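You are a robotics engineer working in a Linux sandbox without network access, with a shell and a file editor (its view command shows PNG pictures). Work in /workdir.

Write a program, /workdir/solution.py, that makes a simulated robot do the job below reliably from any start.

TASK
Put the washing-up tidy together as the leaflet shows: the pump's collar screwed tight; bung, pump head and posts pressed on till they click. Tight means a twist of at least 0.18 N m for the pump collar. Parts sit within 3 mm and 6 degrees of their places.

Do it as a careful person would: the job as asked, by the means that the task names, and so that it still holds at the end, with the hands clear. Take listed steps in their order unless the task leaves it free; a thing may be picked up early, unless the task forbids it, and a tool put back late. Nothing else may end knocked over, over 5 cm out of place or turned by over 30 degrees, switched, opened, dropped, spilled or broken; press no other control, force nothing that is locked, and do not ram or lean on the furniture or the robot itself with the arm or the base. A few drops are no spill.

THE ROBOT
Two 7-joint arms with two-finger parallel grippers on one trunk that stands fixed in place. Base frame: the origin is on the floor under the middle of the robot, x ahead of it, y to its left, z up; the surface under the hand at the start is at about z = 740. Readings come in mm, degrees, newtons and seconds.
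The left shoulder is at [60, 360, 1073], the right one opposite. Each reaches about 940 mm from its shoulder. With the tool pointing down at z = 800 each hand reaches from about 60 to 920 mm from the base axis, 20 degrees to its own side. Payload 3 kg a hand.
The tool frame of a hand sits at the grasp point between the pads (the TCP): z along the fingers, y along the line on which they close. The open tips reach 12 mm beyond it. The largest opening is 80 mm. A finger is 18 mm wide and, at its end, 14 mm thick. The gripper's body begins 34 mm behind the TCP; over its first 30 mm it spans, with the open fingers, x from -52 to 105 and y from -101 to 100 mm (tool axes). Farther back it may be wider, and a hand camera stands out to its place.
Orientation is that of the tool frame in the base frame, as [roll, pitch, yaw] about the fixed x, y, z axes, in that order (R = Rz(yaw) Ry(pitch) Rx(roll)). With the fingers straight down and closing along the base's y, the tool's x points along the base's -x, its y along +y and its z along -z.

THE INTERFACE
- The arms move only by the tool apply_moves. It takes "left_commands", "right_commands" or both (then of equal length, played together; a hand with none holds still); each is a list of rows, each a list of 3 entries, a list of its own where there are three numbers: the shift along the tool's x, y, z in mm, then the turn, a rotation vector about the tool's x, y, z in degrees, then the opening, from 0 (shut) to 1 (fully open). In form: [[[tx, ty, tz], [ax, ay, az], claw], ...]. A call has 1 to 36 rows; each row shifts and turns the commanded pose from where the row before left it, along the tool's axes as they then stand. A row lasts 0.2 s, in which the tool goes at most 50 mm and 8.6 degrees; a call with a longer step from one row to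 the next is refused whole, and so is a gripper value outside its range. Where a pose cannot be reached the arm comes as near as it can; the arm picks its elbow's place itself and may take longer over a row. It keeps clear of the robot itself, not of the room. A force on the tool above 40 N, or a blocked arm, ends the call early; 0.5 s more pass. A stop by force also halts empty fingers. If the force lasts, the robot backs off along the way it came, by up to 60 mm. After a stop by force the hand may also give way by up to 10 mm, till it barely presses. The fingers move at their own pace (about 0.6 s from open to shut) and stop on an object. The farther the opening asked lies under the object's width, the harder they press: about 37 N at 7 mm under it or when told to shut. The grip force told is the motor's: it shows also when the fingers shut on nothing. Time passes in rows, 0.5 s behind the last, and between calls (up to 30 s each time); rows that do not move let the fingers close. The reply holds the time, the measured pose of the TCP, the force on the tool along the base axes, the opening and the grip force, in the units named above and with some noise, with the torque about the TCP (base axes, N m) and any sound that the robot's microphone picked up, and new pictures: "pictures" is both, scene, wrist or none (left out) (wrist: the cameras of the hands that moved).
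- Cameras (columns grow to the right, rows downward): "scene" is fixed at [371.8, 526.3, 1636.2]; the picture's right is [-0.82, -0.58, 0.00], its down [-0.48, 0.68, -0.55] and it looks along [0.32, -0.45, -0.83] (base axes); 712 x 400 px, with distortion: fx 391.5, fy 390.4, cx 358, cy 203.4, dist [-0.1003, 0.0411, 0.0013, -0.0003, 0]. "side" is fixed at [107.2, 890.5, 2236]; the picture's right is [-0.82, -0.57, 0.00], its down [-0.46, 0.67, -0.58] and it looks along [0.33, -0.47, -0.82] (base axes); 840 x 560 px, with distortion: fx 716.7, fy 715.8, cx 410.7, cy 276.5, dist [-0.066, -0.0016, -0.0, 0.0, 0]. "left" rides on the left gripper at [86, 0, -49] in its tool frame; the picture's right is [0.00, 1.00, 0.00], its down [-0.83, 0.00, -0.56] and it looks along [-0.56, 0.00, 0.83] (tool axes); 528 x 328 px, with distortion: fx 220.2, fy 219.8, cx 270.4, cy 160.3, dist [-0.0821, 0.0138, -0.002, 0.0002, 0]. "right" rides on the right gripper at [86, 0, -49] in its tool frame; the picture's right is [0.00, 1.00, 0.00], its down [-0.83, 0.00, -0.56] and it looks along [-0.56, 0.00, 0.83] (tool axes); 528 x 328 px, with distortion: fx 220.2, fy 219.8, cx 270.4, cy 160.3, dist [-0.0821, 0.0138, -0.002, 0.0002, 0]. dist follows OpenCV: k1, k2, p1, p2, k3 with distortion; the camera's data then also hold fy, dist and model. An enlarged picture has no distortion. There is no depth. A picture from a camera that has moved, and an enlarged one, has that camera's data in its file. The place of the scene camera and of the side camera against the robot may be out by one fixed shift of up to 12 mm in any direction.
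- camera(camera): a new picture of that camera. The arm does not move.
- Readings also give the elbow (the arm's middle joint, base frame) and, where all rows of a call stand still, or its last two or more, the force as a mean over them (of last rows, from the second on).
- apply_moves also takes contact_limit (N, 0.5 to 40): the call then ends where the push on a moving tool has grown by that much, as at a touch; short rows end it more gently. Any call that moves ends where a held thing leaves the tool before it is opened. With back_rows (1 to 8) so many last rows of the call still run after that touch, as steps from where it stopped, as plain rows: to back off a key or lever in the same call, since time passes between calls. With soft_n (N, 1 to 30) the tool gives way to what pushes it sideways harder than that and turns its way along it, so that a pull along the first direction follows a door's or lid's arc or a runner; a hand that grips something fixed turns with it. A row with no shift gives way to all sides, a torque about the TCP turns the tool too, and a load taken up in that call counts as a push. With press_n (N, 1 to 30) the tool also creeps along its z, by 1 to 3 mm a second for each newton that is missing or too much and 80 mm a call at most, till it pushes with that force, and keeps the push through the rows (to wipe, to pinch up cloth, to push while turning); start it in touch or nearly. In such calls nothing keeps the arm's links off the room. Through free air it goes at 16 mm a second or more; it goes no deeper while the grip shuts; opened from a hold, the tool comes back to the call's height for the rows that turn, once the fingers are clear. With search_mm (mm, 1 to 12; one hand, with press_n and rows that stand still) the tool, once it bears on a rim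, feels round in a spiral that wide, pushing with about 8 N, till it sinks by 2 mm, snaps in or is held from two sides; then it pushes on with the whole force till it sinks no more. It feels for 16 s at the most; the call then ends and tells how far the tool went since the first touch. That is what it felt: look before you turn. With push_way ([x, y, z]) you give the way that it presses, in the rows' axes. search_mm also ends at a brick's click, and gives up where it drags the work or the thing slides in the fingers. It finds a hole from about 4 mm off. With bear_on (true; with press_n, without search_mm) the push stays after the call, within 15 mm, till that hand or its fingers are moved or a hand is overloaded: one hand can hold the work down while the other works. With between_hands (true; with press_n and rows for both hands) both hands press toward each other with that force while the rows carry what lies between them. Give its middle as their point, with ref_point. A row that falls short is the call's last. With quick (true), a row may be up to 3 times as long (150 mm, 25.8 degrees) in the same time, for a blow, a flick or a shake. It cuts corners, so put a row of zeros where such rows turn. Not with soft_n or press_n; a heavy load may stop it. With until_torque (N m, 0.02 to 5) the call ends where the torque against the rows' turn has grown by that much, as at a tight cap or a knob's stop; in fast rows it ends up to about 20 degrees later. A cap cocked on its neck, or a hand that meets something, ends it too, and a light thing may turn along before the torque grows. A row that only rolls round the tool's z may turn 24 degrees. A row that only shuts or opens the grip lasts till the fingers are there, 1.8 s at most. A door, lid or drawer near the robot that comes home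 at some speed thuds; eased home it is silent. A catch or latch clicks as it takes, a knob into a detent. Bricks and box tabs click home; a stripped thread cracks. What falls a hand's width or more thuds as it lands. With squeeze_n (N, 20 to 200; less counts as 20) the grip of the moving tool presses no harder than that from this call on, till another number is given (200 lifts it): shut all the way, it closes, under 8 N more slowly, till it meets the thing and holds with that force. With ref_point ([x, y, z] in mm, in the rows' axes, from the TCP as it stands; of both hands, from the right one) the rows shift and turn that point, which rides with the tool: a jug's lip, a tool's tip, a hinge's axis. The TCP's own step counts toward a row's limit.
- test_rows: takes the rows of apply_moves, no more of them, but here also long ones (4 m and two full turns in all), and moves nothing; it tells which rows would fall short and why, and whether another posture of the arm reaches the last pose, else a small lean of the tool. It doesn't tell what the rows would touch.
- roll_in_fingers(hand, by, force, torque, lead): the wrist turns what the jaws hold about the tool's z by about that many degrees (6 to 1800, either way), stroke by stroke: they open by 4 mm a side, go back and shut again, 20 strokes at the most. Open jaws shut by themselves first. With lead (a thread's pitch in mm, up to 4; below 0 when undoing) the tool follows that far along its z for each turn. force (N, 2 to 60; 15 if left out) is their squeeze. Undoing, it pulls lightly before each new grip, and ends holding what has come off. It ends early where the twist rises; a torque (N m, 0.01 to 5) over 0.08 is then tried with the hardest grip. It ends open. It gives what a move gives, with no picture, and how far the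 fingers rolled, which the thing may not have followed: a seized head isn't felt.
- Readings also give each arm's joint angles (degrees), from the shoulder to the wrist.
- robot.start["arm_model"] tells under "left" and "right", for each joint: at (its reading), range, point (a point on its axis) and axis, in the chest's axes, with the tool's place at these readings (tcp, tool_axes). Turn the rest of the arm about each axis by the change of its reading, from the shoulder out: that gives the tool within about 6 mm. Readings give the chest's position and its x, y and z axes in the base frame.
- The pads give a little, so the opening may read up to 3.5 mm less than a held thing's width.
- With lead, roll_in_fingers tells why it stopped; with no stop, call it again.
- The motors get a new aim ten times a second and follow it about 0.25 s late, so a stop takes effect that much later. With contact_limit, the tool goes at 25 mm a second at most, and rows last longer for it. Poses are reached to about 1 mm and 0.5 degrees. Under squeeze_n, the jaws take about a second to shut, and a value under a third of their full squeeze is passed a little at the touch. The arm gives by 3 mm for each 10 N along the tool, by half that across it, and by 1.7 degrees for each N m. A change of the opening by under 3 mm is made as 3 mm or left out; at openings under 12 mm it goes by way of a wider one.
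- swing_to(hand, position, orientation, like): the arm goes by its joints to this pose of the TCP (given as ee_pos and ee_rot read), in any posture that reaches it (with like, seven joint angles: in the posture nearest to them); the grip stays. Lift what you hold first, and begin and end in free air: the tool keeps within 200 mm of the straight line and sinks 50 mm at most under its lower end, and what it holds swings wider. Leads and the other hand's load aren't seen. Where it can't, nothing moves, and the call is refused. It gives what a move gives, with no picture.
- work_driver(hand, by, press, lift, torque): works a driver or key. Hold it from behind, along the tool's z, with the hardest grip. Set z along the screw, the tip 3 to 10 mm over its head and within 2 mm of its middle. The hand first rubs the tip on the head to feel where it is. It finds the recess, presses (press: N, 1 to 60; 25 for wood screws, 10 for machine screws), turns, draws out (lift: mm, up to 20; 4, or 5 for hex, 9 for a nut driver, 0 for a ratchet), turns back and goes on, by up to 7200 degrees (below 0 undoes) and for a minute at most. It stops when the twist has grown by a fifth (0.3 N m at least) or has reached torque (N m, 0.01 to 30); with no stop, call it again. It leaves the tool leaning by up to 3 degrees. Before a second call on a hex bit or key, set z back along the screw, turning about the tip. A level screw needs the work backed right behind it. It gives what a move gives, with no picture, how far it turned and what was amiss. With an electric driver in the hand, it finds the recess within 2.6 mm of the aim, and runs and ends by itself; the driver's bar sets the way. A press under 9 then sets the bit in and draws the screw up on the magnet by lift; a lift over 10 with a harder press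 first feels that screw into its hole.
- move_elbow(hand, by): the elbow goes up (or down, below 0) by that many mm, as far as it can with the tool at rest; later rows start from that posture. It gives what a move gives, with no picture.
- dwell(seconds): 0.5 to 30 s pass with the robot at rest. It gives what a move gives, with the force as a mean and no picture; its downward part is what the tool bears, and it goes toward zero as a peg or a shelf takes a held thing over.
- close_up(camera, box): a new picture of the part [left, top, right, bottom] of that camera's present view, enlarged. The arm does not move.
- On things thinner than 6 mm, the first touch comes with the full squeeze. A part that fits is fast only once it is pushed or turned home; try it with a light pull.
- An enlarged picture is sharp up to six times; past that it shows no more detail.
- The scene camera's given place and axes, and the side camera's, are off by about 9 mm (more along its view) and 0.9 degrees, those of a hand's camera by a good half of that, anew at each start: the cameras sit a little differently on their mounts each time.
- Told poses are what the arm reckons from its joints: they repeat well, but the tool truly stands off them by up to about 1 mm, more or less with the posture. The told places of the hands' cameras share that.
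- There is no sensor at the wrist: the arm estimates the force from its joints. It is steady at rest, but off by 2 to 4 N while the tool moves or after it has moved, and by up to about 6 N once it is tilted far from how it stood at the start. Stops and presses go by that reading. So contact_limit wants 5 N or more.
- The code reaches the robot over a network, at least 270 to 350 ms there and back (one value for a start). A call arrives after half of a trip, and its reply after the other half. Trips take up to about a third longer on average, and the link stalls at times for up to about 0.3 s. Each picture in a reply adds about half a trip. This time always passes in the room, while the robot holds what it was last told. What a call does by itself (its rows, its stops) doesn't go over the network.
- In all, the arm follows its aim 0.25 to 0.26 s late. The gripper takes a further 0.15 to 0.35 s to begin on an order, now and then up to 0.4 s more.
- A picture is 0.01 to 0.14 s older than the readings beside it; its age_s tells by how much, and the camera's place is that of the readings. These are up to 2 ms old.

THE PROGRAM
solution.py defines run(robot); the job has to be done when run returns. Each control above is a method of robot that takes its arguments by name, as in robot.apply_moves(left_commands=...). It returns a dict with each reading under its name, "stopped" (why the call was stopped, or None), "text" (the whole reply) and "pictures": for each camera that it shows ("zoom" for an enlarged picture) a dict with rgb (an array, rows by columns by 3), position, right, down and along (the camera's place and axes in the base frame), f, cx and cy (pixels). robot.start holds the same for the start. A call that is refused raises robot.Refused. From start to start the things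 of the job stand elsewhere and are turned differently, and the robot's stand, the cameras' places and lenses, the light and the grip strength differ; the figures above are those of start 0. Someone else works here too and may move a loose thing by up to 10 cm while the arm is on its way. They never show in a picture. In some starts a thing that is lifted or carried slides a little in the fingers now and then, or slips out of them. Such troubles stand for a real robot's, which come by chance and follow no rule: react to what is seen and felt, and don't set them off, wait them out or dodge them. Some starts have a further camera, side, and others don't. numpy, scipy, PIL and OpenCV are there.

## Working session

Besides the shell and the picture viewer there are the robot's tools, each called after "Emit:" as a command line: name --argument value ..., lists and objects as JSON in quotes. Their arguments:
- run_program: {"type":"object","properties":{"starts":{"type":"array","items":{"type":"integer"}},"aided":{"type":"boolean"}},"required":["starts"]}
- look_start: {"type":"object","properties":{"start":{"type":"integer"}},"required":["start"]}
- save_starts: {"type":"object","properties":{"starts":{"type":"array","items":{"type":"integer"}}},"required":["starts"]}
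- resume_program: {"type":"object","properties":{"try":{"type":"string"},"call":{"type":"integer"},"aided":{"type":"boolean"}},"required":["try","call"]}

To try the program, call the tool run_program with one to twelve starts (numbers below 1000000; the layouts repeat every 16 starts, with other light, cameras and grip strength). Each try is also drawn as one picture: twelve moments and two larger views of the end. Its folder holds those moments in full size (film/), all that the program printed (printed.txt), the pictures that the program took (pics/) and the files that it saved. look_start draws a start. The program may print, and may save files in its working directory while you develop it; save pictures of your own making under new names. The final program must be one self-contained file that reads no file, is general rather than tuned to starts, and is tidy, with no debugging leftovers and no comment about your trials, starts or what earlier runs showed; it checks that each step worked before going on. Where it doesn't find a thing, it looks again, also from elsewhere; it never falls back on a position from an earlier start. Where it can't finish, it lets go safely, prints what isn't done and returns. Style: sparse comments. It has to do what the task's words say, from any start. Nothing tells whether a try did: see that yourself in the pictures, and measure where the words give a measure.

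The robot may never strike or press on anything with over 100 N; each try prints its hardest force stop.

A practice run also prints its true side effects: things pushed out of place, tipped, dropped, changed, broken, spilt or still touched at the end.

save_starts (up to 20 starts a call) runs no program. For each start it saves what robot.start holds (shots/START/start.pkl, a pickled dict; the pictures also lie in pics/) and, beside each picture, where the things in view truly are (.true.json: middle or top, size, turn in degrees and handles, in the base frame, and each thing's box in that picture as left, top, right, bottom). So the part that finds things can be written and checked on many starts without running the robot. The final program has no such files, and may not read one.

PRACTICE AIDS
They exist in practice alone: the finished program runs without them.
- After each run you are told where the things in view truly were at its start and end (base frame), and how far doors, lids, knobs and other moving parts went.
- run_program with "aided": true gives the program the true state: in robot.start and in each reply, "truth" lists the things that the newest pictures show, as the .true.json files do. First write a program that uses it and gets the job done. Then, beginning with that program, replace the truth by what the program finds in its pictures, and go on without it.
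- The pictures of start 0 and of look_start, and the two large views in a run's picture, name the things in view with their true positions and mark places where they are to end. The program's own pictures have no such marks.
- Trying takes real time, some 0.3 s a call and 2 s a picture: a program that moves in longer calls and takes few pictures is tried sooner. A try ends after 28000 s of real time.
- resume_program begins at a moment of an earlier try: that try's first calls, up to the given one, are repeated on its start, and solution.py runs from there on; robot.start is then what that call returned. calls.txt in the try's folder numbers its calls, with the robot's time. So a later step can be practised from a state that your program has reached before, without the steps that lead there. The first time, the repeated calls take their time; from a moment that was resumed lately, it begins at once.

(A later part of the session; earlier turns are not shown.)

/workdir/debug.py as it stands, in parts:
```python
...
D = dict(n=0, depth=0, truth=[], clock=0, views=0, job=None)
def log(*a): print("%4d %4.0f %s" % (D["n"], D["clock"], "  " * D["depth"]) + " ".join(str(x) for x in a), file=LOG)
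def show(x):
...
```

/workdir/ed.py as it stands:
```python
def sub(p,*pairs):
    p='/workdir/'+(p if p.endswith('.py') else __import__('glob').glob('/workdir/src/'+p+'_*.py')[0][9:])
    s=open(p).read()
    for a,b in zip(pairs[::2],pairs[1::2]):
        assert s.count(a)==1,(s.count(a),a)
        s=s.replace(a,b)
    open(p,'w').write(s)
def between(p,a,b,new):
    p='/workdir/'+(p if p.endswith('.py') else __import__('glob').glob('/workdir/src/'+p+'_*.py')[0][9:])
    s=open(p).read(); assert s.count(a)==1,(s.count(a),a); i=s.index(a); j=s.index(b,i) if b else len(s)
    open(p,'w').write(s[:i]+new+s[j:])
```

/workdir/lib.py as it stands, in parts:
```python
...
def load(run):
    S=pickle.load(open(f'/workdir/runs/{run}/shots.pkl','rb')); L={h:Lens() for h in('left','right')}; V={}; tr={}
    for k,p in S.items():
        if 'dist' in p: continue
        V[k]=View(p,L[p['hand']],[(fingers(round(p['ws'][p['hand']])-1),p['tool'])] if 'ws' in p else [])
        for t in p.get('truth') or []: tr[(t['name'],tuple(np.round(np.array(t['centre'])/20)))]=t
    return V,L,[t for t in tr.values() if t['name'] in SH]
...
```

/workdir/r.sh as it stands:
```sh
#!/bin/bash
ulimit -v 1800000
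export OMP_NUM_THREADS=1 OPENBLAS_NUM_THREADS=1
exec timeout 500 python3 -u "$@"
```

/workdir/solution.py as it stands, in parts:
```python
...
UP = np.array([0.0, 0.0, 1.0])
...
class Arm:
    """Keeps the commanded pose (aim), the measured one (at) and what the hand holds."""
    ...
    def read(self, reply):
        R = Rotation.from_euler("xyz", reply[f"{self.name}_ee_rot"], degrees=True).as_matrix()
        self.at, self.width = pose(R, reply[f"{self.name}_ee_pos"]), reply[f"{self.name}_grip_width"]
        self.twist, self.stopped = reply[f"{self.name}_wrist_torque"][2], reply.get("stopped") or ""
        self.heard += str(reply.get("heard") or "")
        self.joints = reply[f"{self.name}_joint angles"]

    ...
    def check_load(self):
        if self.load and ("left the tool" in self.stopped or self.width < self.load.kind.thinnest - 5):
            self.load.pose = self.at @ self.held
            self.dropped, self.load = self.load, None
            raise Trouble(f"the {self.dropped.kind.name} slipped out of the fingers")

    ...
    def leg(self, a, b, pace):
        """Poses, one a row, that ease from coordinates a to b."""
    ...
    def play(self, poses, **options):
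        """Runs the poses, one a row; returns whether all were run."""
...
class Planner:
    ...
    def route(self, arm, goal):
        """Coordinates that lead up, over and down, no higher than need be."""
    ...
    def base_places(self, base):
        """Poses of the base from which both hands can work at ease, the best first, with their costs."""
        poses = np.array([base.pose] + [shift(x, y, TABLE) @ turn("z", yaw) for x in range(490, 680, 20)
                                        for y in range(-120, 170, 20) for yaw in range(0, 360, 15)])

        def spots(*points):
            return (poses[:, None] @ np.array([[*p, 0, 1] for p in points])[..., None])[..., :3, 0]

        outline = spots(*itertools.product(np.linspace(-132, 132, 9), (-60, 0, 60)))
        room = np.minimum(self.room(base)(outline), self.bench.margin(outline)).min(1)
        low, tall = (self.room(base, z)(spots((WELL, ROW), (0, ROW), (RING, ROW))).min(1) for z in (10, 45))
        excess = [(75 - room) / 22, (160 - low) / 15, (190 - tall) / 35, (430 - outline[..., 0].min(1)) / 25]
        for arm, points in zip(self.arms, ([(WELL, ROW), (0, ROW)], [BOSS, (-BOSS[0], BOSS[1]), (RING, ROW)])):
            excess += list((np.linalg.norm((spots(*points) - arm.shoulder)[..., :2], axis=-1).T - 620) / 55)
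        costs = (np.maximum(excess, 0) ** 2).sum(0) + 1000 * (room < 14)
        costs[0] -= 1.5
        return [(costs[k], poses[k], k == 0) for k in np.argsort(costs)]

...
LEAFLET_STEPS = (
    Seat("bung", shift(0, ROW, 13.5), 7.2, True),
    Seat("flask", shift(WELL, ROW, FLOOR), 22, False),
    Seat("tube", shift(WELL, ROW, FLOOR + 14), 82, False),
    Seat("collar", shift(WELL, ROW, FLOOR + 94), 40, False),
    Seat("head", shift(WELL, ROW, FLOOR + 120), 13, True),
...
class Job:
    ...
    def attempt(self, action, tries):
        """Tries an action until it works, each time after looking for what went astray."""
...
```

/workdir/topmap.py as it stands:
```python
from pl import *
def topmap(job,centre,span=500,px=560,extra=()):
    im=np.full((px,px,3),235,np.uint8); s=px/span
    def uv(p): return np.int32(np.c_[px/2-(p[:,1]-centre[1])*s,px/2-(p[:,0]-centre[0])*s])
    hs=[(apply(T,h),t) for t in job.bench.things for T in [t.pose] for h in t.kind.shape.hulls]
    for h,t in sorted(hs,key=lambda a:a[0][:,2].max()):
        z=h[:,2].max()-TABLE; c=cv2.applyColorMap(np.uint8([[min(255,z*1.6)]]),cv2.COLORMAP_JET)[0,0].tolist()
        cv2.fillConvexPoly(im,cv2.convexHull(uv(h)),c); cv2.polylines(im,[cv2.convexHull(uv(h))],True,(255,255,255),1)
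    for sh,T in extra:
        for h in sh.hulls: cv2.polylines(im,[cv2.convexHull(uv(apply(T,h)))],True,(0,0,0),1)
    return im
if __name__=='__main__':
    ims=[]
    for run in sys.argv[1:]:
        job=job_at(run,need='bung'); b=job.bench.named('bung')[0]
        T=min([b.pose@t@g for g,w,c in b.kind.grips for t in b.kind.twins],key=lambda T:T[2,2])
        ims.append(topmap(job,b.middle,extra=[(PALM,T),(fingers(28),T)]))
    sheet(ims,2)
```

```bash
cd /workdir; cat > t.py <<'EOF'
from ed import *
sub('f','''        costs[0] -= 1.5
''','''        # A slanted hand cannot work from the cup's end when that end faces the robot.
        costs[1:] += 1.5 + (poses[1:, 0, 0] < -0.6)
''')
EOF
./r.sh t.py; cat > drop.py <<'EOF'

DROPS = set(range(11))
RNG = np.random.default_rng(int(time.time()))
_insert, _follow = Job.insert, Arm.follow
def insert(self, arm, seat):
    k = [i for i, s in enumerate(LEAFLET_STEPS) if s is seat][0]
    D["drop"] = k in DROPS; DROPS.discard(k)
    try: return _insert(self, arm, seat)
    finally: D["drop"] = False
def follow(self, route, pace=None):
    if not (D.get("drop") and self.load and np.linalg.norm((route[0] - route[-1])[:2]) > 60): return _follow(self, route, pace)
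    D["drop"] = False
    poses = [T for a, b in zip(route, route[1:]) for T in self.leg(a, b, 30)]
    f = RNG.uniform(0.15, 0.7); d = np.array([np.linalg.norm(T[:2, 3] - route[0][:2]) for T in poses]); n = max(1, int(np.argmax(d > f * d.max())) - 2)
    self.play(poses[:max(0, n - 25)]); first = max(0, n - 25)
    rows = self.rows(poses[first:n + 4]); key = self.name + "_commands"
    for r in rows[key][n - first:]: r[2] = min(1, (self.width + 16) / 80)
    self.read(self.robot.apply_moves(**rows, pictures="none")); self.aim = self.at; self.opening = min(80, self.width)
    log("DROPPED", self.load.kind.name, show(self.at))
    self.stopped = "left the tool"; self.check_load()
Job.insert, Arm.follow = insert, follow
def assemble(self):
    for index in range(11):
        if index not in self.done and not self.attempt(functools.partial(self.fit_part, index), 12): log("GAVE UP", index)
    return False
Job.assemble = assemble
EOF
cat > build.sh <<'EOF'
#!/bin/bash
cd /workdir
if [ "$1" = final ]; then cat src/[a-z]_*.py > solution.py; else cat src/[a-z]_*.py debug.py $1 > solution.py; fi
python3 -m py_compile solution.py && wc -l solution.py; rm -rf __pycache__
EOF
./build.sh drop.py; ./r.sh dry.py 'range(11)' 015_start16 015_start17 2>&1 | tail
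```

```text
2069 solution.py
015_start16 base:l2v <490.0 -80.0 740.0 t0.0 y-90.0>[1s] bung:l6v bung:l10/ bung:r0 flask:l5 tube:l2 collar:l1 head:l0 divider:r8 divider:r20 cup:r1 post:r2 post:r2 bar:r2
015_start17 base:r1v <530.0 80.0 740.0 t0.0 y120.0>[1s] bung:l4v bung:l9/ bung:r0 flask:l19v flask:l2 [11s] tube:l1 collar:l1 head:l1 cup:r1v divider:r10 divider:r15 cup:r2 post:r2 post:r3 bar:r2
```

Emit:
run_program --starts '[26,27]' --aided true

```text
start 26: the program ran to its end; ended at 1974 s after 1021 calls; force stops 0; side effects: none; picture: runs/025_start26/film.png
truly, at the start (base frame, mm): tidy base middle [706.0, 94.0, 758.0], turned -35.0 degrees; square soap flask middle [917.0, 542.0, 788.0], turned 72.0 degrees; pump tube middle [825.0, 400.0, 809.0], turned -90.0 degrees; sponge divider middle [752.0, -194.0, 777.0], turned -87.0 degrees; sponge divider middle [757.0, -274.0, 777.0], turned -87.0 degrees; brush holder middle [484.0, -39.0, 779.0], turned 42.0 degrees; bamboo bar middle [673.0, -238.0, 758.0], turned -87.0 degrees; pump collar middle [789.0, 508.0, 754.0], turned -128.0 degrees; pump head middle [697.0, 475.0, 759.0], turned 26.0 degrees; drain bung middle [797.0, 449.0, 754.0], turned 59.0 degrees; rail post middle [866.0, -257.0, 827.0], turned -87.0 degrees; rail post middle [869.0, -312.0, 827.0], turned -87.0 degrees; pump insert middle [750.0, 450.0, 785.0], turned -90.0 degrees; rail insert middle [770.0, -233.0, 749.0], turned -87.0 degrees
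truly, at the end (base frame, mm): tidy base middle [554.0, 124.0, 758.0], turned 148.0 degrees; square soap flask middle [635.0, 88.0, 801.0], turned 57.0 degrees; pump tube middle [727.0, 157.0, 751.0], turned -159.0 degrees; sponge divider middle [539.0, 149.0, 785.0], turned 148.0 degrees; sponge divider middle [582.0, 122.0, 785.0], turned -32.0 degrees; brush holder middle [486.0, 181.0, 792.0], turned 22.0 degrees; bamboo bar middle [584.0, -176.0, 749.0], turned -71.0 degrees; pump collar middle [635.0, 88.0, 847.0], turned 104.0 degrees; pump head middle [730.0, 317.0, 749.0], turned 0.0 degrees; drain bung middle [560.0, 135.0, 767.0], turned 134.0 degrees; rail post middle [620.0, 33.0, 836.0], turned 13.0 degrees; rail post middle [439.0, 140.0, 834.0], turned -47.0 degrees
again: the tube lies where neither hand can take it
Trying again: the tube lies where neither hand can take it
Trying again: the tube lies where neither hand can take it
Trying again: the tube lies where neither hand can take it
Trying again: the tube lies where neither hand can take it
Trying again: the tube lies where neither hand can take it
Trying again: the tube lies where neither hand can take it
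Trying again: the tube lies where neither hand can take it
Trying again: the collar slipped out of the fingers
Trying again: the head slipped out of the fingers
Trying again: the head lies where neither hand can take it
Trying again: the head lies where neither hand can take it
Trying again: the head lies where neither hand can take it
Trying again: the head lies where neither hand can take it
Trying again: the head lies where neither hand can take it
Trying again: the head lies where neither hand can take it
Trying again: the head lies where neither hand can take it
Trying again: the head lies where neither hand can take it
Trying again: the head lies where neither hand can take it
Trying again: the head lies where neither hand can take it
Trying again: the head lies where neither hand can take it
Trying again: the divider slipped out of the fingers
Trying again: the divider has to be taken another way
Trying again: the divider slipped out of the fingers
Trying again: the divider slipped out of the fingers
Trying again: the divider slipped out of the fingers
Trying again: the divider was not where it had been seen
Trying again: the cup slipped out of the fingers
Trying again: the post slipped out of the fingers
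Trying again: the post slipped out of the fingers
Trying again: the left arm fell short of its aim
Trying again: the left arm fell short of its aim
Trying again: the bar slipped out of the fingers
Trying again: the bar lies where neither hand can take it
Trying again: the bar lies where neither hand can take it
Trying again: the bar lies where neither hand can take it
Trying again: the bar lies where neither hand can take it
Trying again: the bar lies where neither hand can take it
Trying again: the bar lies where neither hand can take it
Trying again: the bar lies where neither hand can take it
Trying again: the bar lies where neither hand can take it
Trying again: the bar lies where neither hand can take it
Trying again: the bar lies where neither hand can take it
Trying again: the bar lies where neither hand can take it
Not done: tube, head, bar.

start 27: the program ran to its end; ended at 3239 s after 1689 calls; force stops 0; side effects: none; picture: runs/025_start27/film.png
truly, at the start (base frame, mm): tidy base middle [685.0, 154.0, 758.0], turned 147.0 degrees; square soap flask middle [887.0, 205.0, 788.0], turned -151.0 degrees; pump tube middle [825.0, 400.0, 809.0], turned -90.0 degrees; sponge divider middle [694.0, -162.0, 777.0], turned -79.0 degrees; sponge divider middle [709.0, -241.0, 777.0], turned -79.0 degrees; brush holder middle [676.0, -50.0, 779.0], turned 161.0 degrees; bamboo bar middle [621.0, -217.0, 758.0], turned -79.0 degrees; pump collar middle [707.0, 509.0, 754.0], turned -113.0 degrees; pump head middle [697.0, 445.0, 759.0], turned -90.0 degrees; drain bung middle [801.0, 446.0, 754.0], turned -90.0 degrees; rail post middle [815.0, -210.0, 827.0], turned -79.0 degrees; rail post middle [826.0, -264.0, 827.0], turned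 -79.0 degrees; rail insert middle [716.0, -199.0, 749.0], turned -79.0 degrees; pump insert middle [750.0, 450.0, 785.0], turned -90.0 degrees
truly, at the end (base frame, mm): tidy base middle [364.0, -338.0, 757.0], turned 129.0 degrees; square soap flask middle [429.0, -398.0, 801.0], turned -141.0 degrees; pump tube middle [428.0, -397.0, 827.0], turned 19.0 degrees; sponge divider middle [357.0, -310.0, 783.0], turned 129.0 degrees; sponge divider middle [389.0, -348.0, 784.0], turned -51.0 degrees; brush holder middle [318.0, -261.0, 789.0], turned 56.0 degrees; bamboo bar middle [331.0, -363.0, 907.0], turned -50.0 degrees; pump collar middle [428.0, -397.0, 846.0], turned 64.0 degrees; pump head middle [438.0, -388.0, 887.0], turned 132.0 degrees; drain bung middle [485.0, -117.0, 748.0], turned -9.0 degrees; rail post middle [265.0, -282.0, 834.0], turned 55.0 degrees; rail post middle [397.0, -445.0, 836.0], turned 143.0 degrees
Trying again: the bung slipped out of the fingers
Trying again: the base is not where it was
Trying again: it found no way there; nothing moved
Trying again: the base is not where it was
Trying again: it found no way there; nothing moved
Trying again: the base is not where it was
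Trying again: it found no way there; nothing moved
Trying again: the base is not where it was
Trying again: the bung is not seen in its place
Trying again: the base is not where it was
Trying again: the flask slipped out of the fingers
Trying again: the base is not where it was
Trying again: the flask cannot be put down as it is held
Trying again: the flask cannot be put down as it is held
Trying again: the tube slipped out of the fingers
Trying again: the collar slipped out of the fingers
Trying again: the head slipped out of the fingers
Trying again: the tube is not where it was
Trying again: the head cannot be put down as it is held
Trying again: the head cannot be put down as it is held
Trying again: the divider slipped out of the fingers
Trying again: the divider was not where it had been seen
Trying again: the divider was not where it had been seen
Trying again: the divider was not where it had been seen
Trying again: the divider was not where it had been seen
Trying again: the divider was not where it had been seen
Trying again: the divider was not where it had been seen
Trying again: the divider was not where it had been seen
Trying again: the divider slipped out of the fingers
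Trying again: the cup slipped out of the fingers
Trying again: the post slipped out of the fingers
Trying again: the post slipped out of the fingers
Trying again: the base is not where it was
Trying again: the base is not where it was
Trying again: the base is not where it was
Trying again: the base is not where it was
Trying again: the base is not where it was
Trying again: the base is not where it was
Trying again: the hand missed the post
Trying again: the left arm fell short of its aim
Trying again: the left arm fell short of its aim
Trying again: the left arm fell short of its aim
Trying again: the bar slipped out of the fingers
Trying again: the bar does not go into its place
Not done: bung, post.
```

```bash
cd /workdir; cat > l.sh <<'EOF'
#!/bin/bash
# l.sh RUN from to : compact log between call numbers
awk -v a=$2 -v b=$3 '$1+0>=a && $1+0<=b' /workdir/runs/$1*/log.txt | grep -v -e ' twist ' -e 'fetch = ' -e 'bring = ' ${X:+-e "$X"} | sed 's/  */ /g; s/stopped in row [0-9]* ([a-z]* hand): the force on the tool changed.*/TOUCH/; s/^ //' | cut -c1-${4:-170}
EOF
chmod +x l.sh; X='~ apply' ./l.sh 025_start27 30 330 | head -90
```

```text
38 31 search = (0.87 <687.6 155.4 740.0 t0.0 y146.4>) base [10s]
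38 31 calibrate <687.6 155.4 740.0 t0.0 y146.4> (320) 14
58 74 calibrate = <685.6 154.0 740.0 t0.0 y146.5> 
58 74 refit leaflet 0.84/0.71 moved [-3.3 0.4 0. -0. -0. -0.1]
58 74 search = (0.92 <751.1 450.2 740.0 t0.0 y-90.3>) pump tray [4s]
58 74 search = (0.90 <716.4 -198.5 740.0 t0.0 y-79.0>) rail tray [3s]
58 74 search = (1.10 <888.0 203.8 738.3 t0.0 y29.0>) flask [3s]
58 74 search = (1.22 <676.2 -49.9 740.0 t0.0 y7.5>) cup 
58 74 search = (1.11 <693.5 -162.5 745.0 t0.0 y-78.7>) divider 
58 74 search = (1.11 <708.6 -241.0 745.0 t0.0 y-79.1>) divider 
58 74 search = (0.98 <825.5 399.7 749.0 t0.0 y-90.3>) tube 
58 74 search = (1.16 <708.5 508.5 745.0 t0.0 y7.5>) collar 
58 74 search = (0.98 <711.2 444.7 745.0 t0.0 y-89.8>) head 
58 74 search = (0.97 <802.5 457.8 755.1 t83.6 y-0.9>) bung [2s]
58 74 search = (1.08 <814.6 -210.5 745.0 t0.0 y7.5>) post [3s]
58 74 search = (1.06 <825.2 -264.3 745.0 t0.0 y-79.0>) post [3s]
58 74 search = (1.15 <621.2 -217.2 752.0 t0.1 y100.9>) bar [3s]
58 74 survey = None 
58 74 centre_base
58 74 pick base<685.6 154.0 740.0 t0.0 y146.5> Move(5.1 left w69 <713.1 150.2 775.0 t10.0 y146.5> -> <490.0 100.0 740.0 t0.0 y-90.0>)
63 114 refit base 0.77/0.83 moved [ 0.8 0.1 0. 0. 0. -0. ]
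63 114 sight = True base<684.9 154.3 740.0 t0.0 y146.5> truth-est [ 0.1 -0.3 -0.5] tilt 0 dyaw 0.5 
72 130 pick = None w 69.1 j [ 18 50 1 83 -4 57 -13] 
72 130 set_down left (<490.0 100.0 740.0 t0.0 y-90.0>)
72 130 bring left (<490.0 100.0 740.0 t0.0 y-90.0>) 24
76 139 inspect = v32 base<489.8 100.1 763.7 t0.2 y-90.3> held [ 0.4 -0.1 -0.3 -0. 0.1 0.1] m 0.76 truth-est [ 0.2 1. -0.2] tilt 0 dyaw 0.3 
81 148 refit base 0.72/0.79 moved [-0.6 0.4 0.4 0. -0. -0.2]
81 148 sight = True base<489.9 100.2 740.0 t0.0 y-90.1> truth-est [ 0.1 0.8 -0.5] tilt 0 dyaw 0.1 
81 148 recalibrate
81 148 calibrate <489.9 100.2 740.0 t0.0 y-90.1> (175 300) 5
119 202 calibrate = <490.4 101.0 740.0 t0.0 y-90.1> [4s]
119 202 recalibrate = None [-1.2, 1.22, -2.72, 0.45, -0.01, -0.05] [4.39, 5.54, 4.97, -0.36, 0.32, -0.11]truth-est [-0.4 -0. -0.5] tilt 0 dyaw 0.1 [4s]
119 202 fit_part 0
119 202 fetch bung
119 202 fitting = (Move(12.5 left w20 <802.1 445.0 762.1 t22.1 y-105.9> -> <638.6 138.9 750.1 t83.5 y150.0>) False) [8s]
119 202 pick bung<802.5 457.8 755.1 t83.6 y-0.9> Move(12.5 left w20 <802.1 445.0 762.1 t22.1 y-105.9> -> <638.6 138.9 750.1 t83.5 y150.0>)
124 222 refit bung 0.74/0.81 moved [-1.7 -0.1 -1.1 0. 0.8 -0.1]
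124 222 sight = True bung<800.8 458.9 755.1 t83.6 y-0.0> truth-est [ 0.2 -0. 0.4] tilt 96 dyaw 0.0 
133 237 pick = None w 15.7 j [ -1 67 -19 55 39 73 48] 
133 237 set_down left (<638.6 138.9 750.1 t83.5 y150.0>)
133 237 bring left (<638.6 138.9 750.1 t83.5 y150.0>) 24
137 249 inspect = v47 bung<639.1 138.0 773.6 t83.7 y150.3> held [-0. 0. 0. 0. 0. 0.] m 0.20 truth-est [-0.5 -0.2 1.8] tilt 95 dyaw -3.3 
142 258 refit bung 0.80/0.84 moved [ 2.6 -0.1 -0.4 -0. -14.8 1.6]
142 258 sight = True bung<636.4 139.3 750.1 t83.6 y135.1> truth-est [-0.5 0.6 -0.6] tilt 96 dyaw -6.1 
142 258 fit_part = False [9s]
142 258 fit_part 0
142 258 fetch bung
142 258 fitting = (Move(9.8 left w14 <654.3 157.3 757.1 t48.4 y-134.9> -> <478.4 101.0 753.5 t10.0 y-89.8>) True) 
142 258 pick bung<636.4 139.3 750.1 t83.6 y135.1> Move(9.8 left w14 <654.3 157.3 757.1 t48.4 y-134.9> -> <478.4 101.0 753.5 t10.0 y-89.8>)
146 269 refit bung 0.75/0.89 moved [ 0.2 0. 0.1 -0. -0.3 0. ]
146 269 sight = True bung<636.3 139.5 750.1 t83.6 y134.8> truth-est [-0.4 0.4 -0.6] tilt 96 dyaw -5.8 
155 284 pick = None w 12.4 j [14 57 -8 77 43 85 32] 
155 284 insert left bung
155 284 bring left (<478.4 101.0 753.5 t10.0 y-90.1> <478.4 101.0 753.5 t10.0 y-75.1> <478.4 101.0 753.5 t10.0 y-60.1> <478.4 101.0 753.5 t10.0 y-45.1>) 19.20
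157 291 DROPPED bung <534.4 119.4 823.1 t39.8 y84.6>
157 291 TROUBLE the bung slipped out of the fingers
157 291 seek bung<521.3 123.5 799.6 t36.1 y-19.6>
163 301 search = (0.85 <550.0 107.2 763.1 t83.3 y-108.9>) bung [2s]
163 301 fit_part 0
163 301 fetch bung
163 301 fitting = (Move(5.5 right w27 <537.0 111.2 767.5 t0.2 y-78.9> -> <483.9 -261.4 750.1 t83.5 y120.0>) False) [8s]
163 301 pick bung<550.0 107.2 763.1 t83.3 y-108.9> Move(5.5 right w27 <537.0 111.2 767.5 t0.2 y-78.9> -> <483.9 -261.4 750.1 t83.5 y120.0>)
168 321 refit bung 0.75/0.81 moved [-0.3 0. 0.2 0. -1.1 0.1]
168 321 sight = True bung<549.9 107.5 763.1 t83.3 y-110.0> truth-est [-0.8 -0.9 0.4] tilt 97 dyaw -4.0 
177 336 pick = None w 25.0 j [ 11 53 39 95 -43 47 -31] 
177 336 set_down right (<483.9 -261.4 750.1 t83.5 y120.0>)
177 336 bring right (<483.9 -261.4 750.1 t83.5 y120.0>) 24
180 344 inspect = v53 bung<485.4 -261.7 777.1 t83.2 y118.4> held [-0.7 -0.2 0.2 0.3 0.2 0. ] m 0.73 truth-est [-0.5 0.2 0.4] tilt 97 dyaw -1.4 
185 353 refit bung 0.81/0.89 moved [ 2.6 -0.8 -0.9 -0.1 -0.7 -15. ]
185 353 sight = True bung<482.2 -259.7 750.0 t83.3 y119.6> truth-est [-0.4 -0.7 -0.5] tilt 96 dyaw 6.4 
185 353 fit_part = False [9s]
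185 353 fit_part 0
185 353 fetch bung
185 353 fitting = (Move(9.6 right w14 <504.4 -247.1 757.0 t48.7 y-150.4> -> <478.4 101.0 753.5 t10.0 y-90.3>) True) 
185 353 pick bung<482.2 -259.7 750.0 t83.3 y119.6> Move(9.6 right w14 <504.4 -247.1 757.0 t48.7 y-150.4> -> <478.4 101.0 753.5 t10.0 y-90.3>)
188 359 refit bung 0.78/0.88 moved [-0.3 -0. -0.1 -0. -0. 0. ]
188 359 sight = True bung<482.3 -259.9 750.0 t83.3 y119.5> truth-est [-0.5 -0.4 -0.5] tilt 96 dyaw 6.5 
197 374 pick = None w 12.4 j [ -9 47 30 104 -26 87 7] 
197 374 insert right bung
197 374 bring right (<478.4 101.0 753.5 t10.0 y-90.1> <478.4 101.0 753.5 t10.0 y-75.1> <478.4 101.0 753.5 t10.0 y-60.1> <478.4 101.0 753.5 t10.0 y-45.1>) 19.20
201 385 inspect = v56 bung<478.8 101.0 772.4 t10.0 y-90.5> held [ 0.1 -0.2 -1.1 0. -0.1 -0. ] m 0.65 truth-est [ 0.4 -0.6 -0.2] tilt 10 dyaw -3.5 
201 385 refit base 0.31/0.70 moved [7.2 7.2 0. 0. 0. 1.7]
201 385 sight = False base<490.4 101.0 740.0 t0.0 y-90.1> truth-est [14.6 -8. -0.5] tilt 0 dyaw 7.1 
201 385 TROUBLE the base is not where it was
201 385 seek base<490.4 101.0 740.0 t0.0 y-90.1>
203 394 fit_part 0
203 394 insert right bung
203 394 bring right (<478.4 101.0 753.5 t10.0 y-90.1> <478.4 101.0 753.5 t10.0 y-75.1> <478.4 101.0 753.5 t10.0 y-60.1> <478.4 101.0 753.5 t10.0 y-45.1>) 19.20
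206 402 inspect = v57 bung<478.3 100.6 772.4 t10.2 y-104.6> held [ 0. -0.3 -1. -0. -0.1 -0. ] m 0.62 truth-est [-0. -0.6 -0.1] tilt 9 dyaw -3.4 
206 402 refit base 0.37/0.65 moved [ 2.4 5.9 0. 0. 0. -0.3]
```

View /workdir/runs/025_start27/film.png

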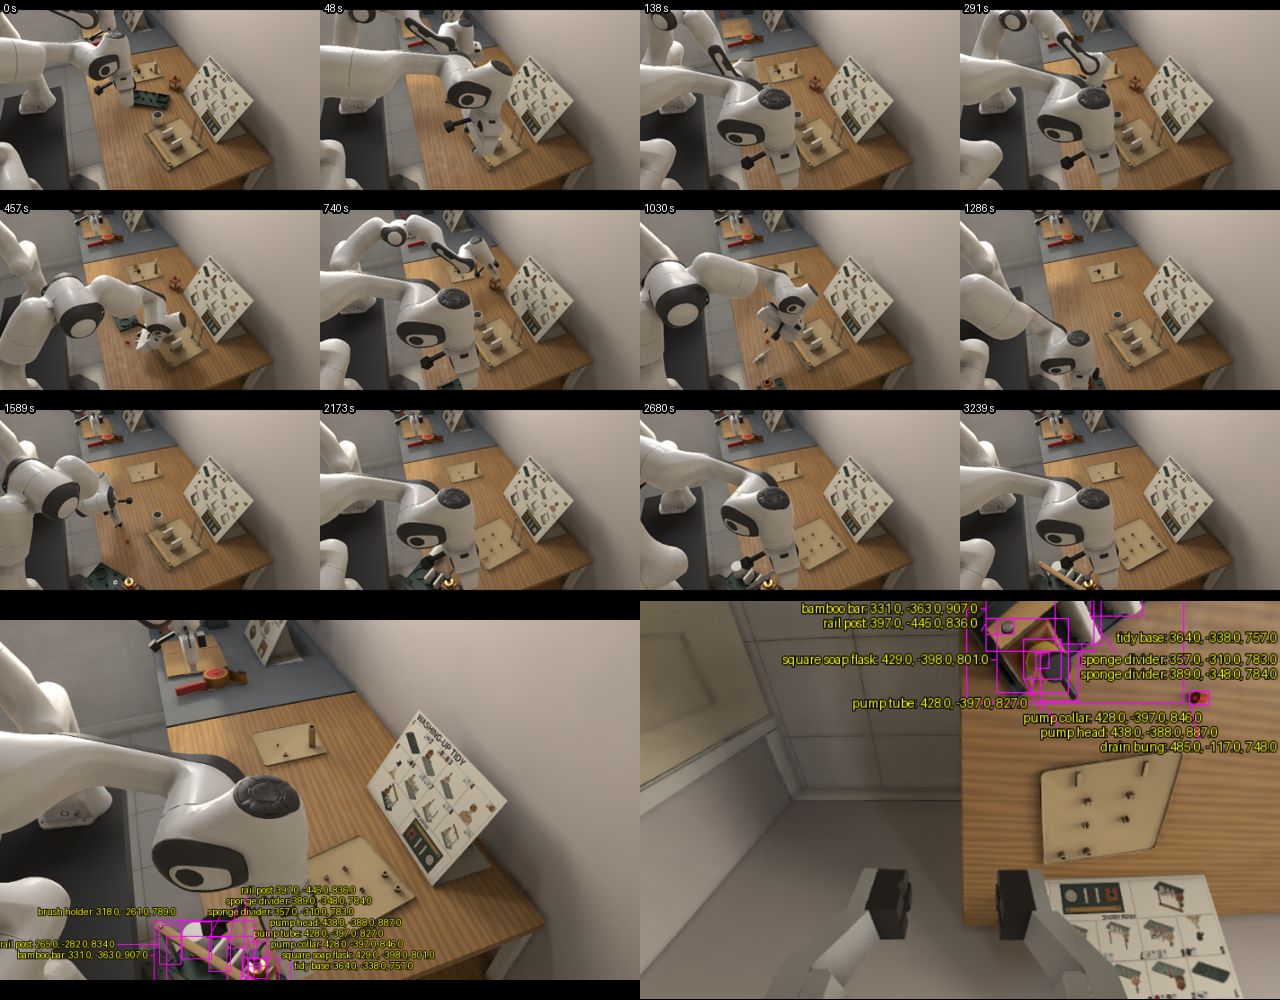

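```bash
cd /workdir; ls; wc -l src/*; cat l.sh; cat s.sh; cat drop.py
```

```text
build.sh
debug.py
dev.py
drop.py
dry.py
e1.py
e2.py
e3.py
e4.py
ed.py
explore2.py
explore_lib.py
l.sh
lib.py
m1.py
m2.py
m3.py
m4.py
m5.py
m6.py
m7.py
m8.py
mont.py
o1
o2
par_base.pkl
par_base2.pkl
par_base3_18.6.pkl
par_base3_19.3.pkl
par_base3_20.5.pkl
pf.py
pics
pl.py
r.sh
rec.py
runs
s.sh
shots
solution.py
src
start0
sv.py
t.py
t1.py
t10.py
t11.py
t12.py
t13.py
t14.py
t15.py
t2.py
t3.py
t4.py
t5.py
t6.py
t7.py
t8.py
t9.py
topmap.py
tt.py
tt2.py
v
x.py
  282 src/a_geom.py
  185 src/b_models.py
  271 src/c_vision.py
  258 src/d_find.py
  191 src/e_arm.py
  196 src/f_plan.py
  564 src/g_job.py
 1947 total
#!/bin/bash
# l.sh RUN from to : compact log between call numbers
awk -v a=$2 -v b=$3 '$1+0>=a && $1+0<=b' /workdir/runs/$1*/log.txt | grep -v -e ' twist ' -e 'fetch = ' -e 'bring = ' ${X:+-e "$X"} | sed 's/  */ /g; s/stopped in row [0-9]* ([a-z]* hand): the force on the tool changed.*/TOUCH/; s/^ //' | cut -c1-${4:-170}
#!/bin/bash
# brief summary of a run's logs
for d in /workdir/runs/$1*; do echo "== $(basename $d): $(tail -1 $d/printed.txt)"; grep -e TROUBLE -e Traceback -e thud -e crack -e 'left the tool' -e 'limit' -e ' cpu ' -e 'test_rows' -e 'sight = False' -e 'height = None' -e '0 None' $d/log.txt | sed 's/  */ /g' | cut -c1-${2:-150} | head -${3:-14}; echo "swings $(grep -c ' swing \[' $d/log.txt) pokes $(grep -c '~ apply 11' $d/log.txt) picks $(grep -c 'pick =' $d/log.txt)"; done

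DROPS = set(range(11))
RNG = np.random.default_rng(int(time.time()))
_insert, _follow = Job.insert, Arm.follow
def insert(self, arm, seat):
    k = [i for i, s in enumerate(LEAFLET_STEPS) if s is seat][0]
    D["drop"] = k in DROPS; DROPS.discard(k)
    try: return _insert(self, arm, seat)
    finally: D["drop"] = False
def follow(self, route, pace=None):
    if not (D.get("drop") and self.load and np.linalg.norm((route[0] - route[-1])[:2]) > 60): return _follow(self, route, pace)
    D["drop"] = False
    poses = [T for a, b in zip(route, route[1:]) for T in self.leg(a, b, 30)]
    f = RNG.uniform(0.15, 0.7); d = np.array([np.linalg.norm(T[:2, 3] - route[0][:2]) for T in poses]); n = max(1, int(np.argmax(d > f * d.max())) - 2)
    self.play(poses[:max(0, n - 25)]); first = max(0, n - 25)
    rows = self.rows(poses[first:n + 4]); key = self.name + "_commands"
    for r in rows[key][n - first:]: r[2] = min(1, (self.width + 16) / 80)
    self.read(self.robot.apply_moves(**rows, pictures="none")); self.aim = self.at; self.opening = min(80, self.width)
    log("DROPPED", self.load.kind.name, show(self.at))
    self.stopped = "left the tool"; self.check_load()
Job.insert, Arm.follow = insert, follow
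def assemble(self):
    for index in range(11):
        if index not in self.done and not self.attempt(functools.partial(self.fit_part, index), 12): log("GAVE UP", index)
    return False
Job.assemble = assemble
```

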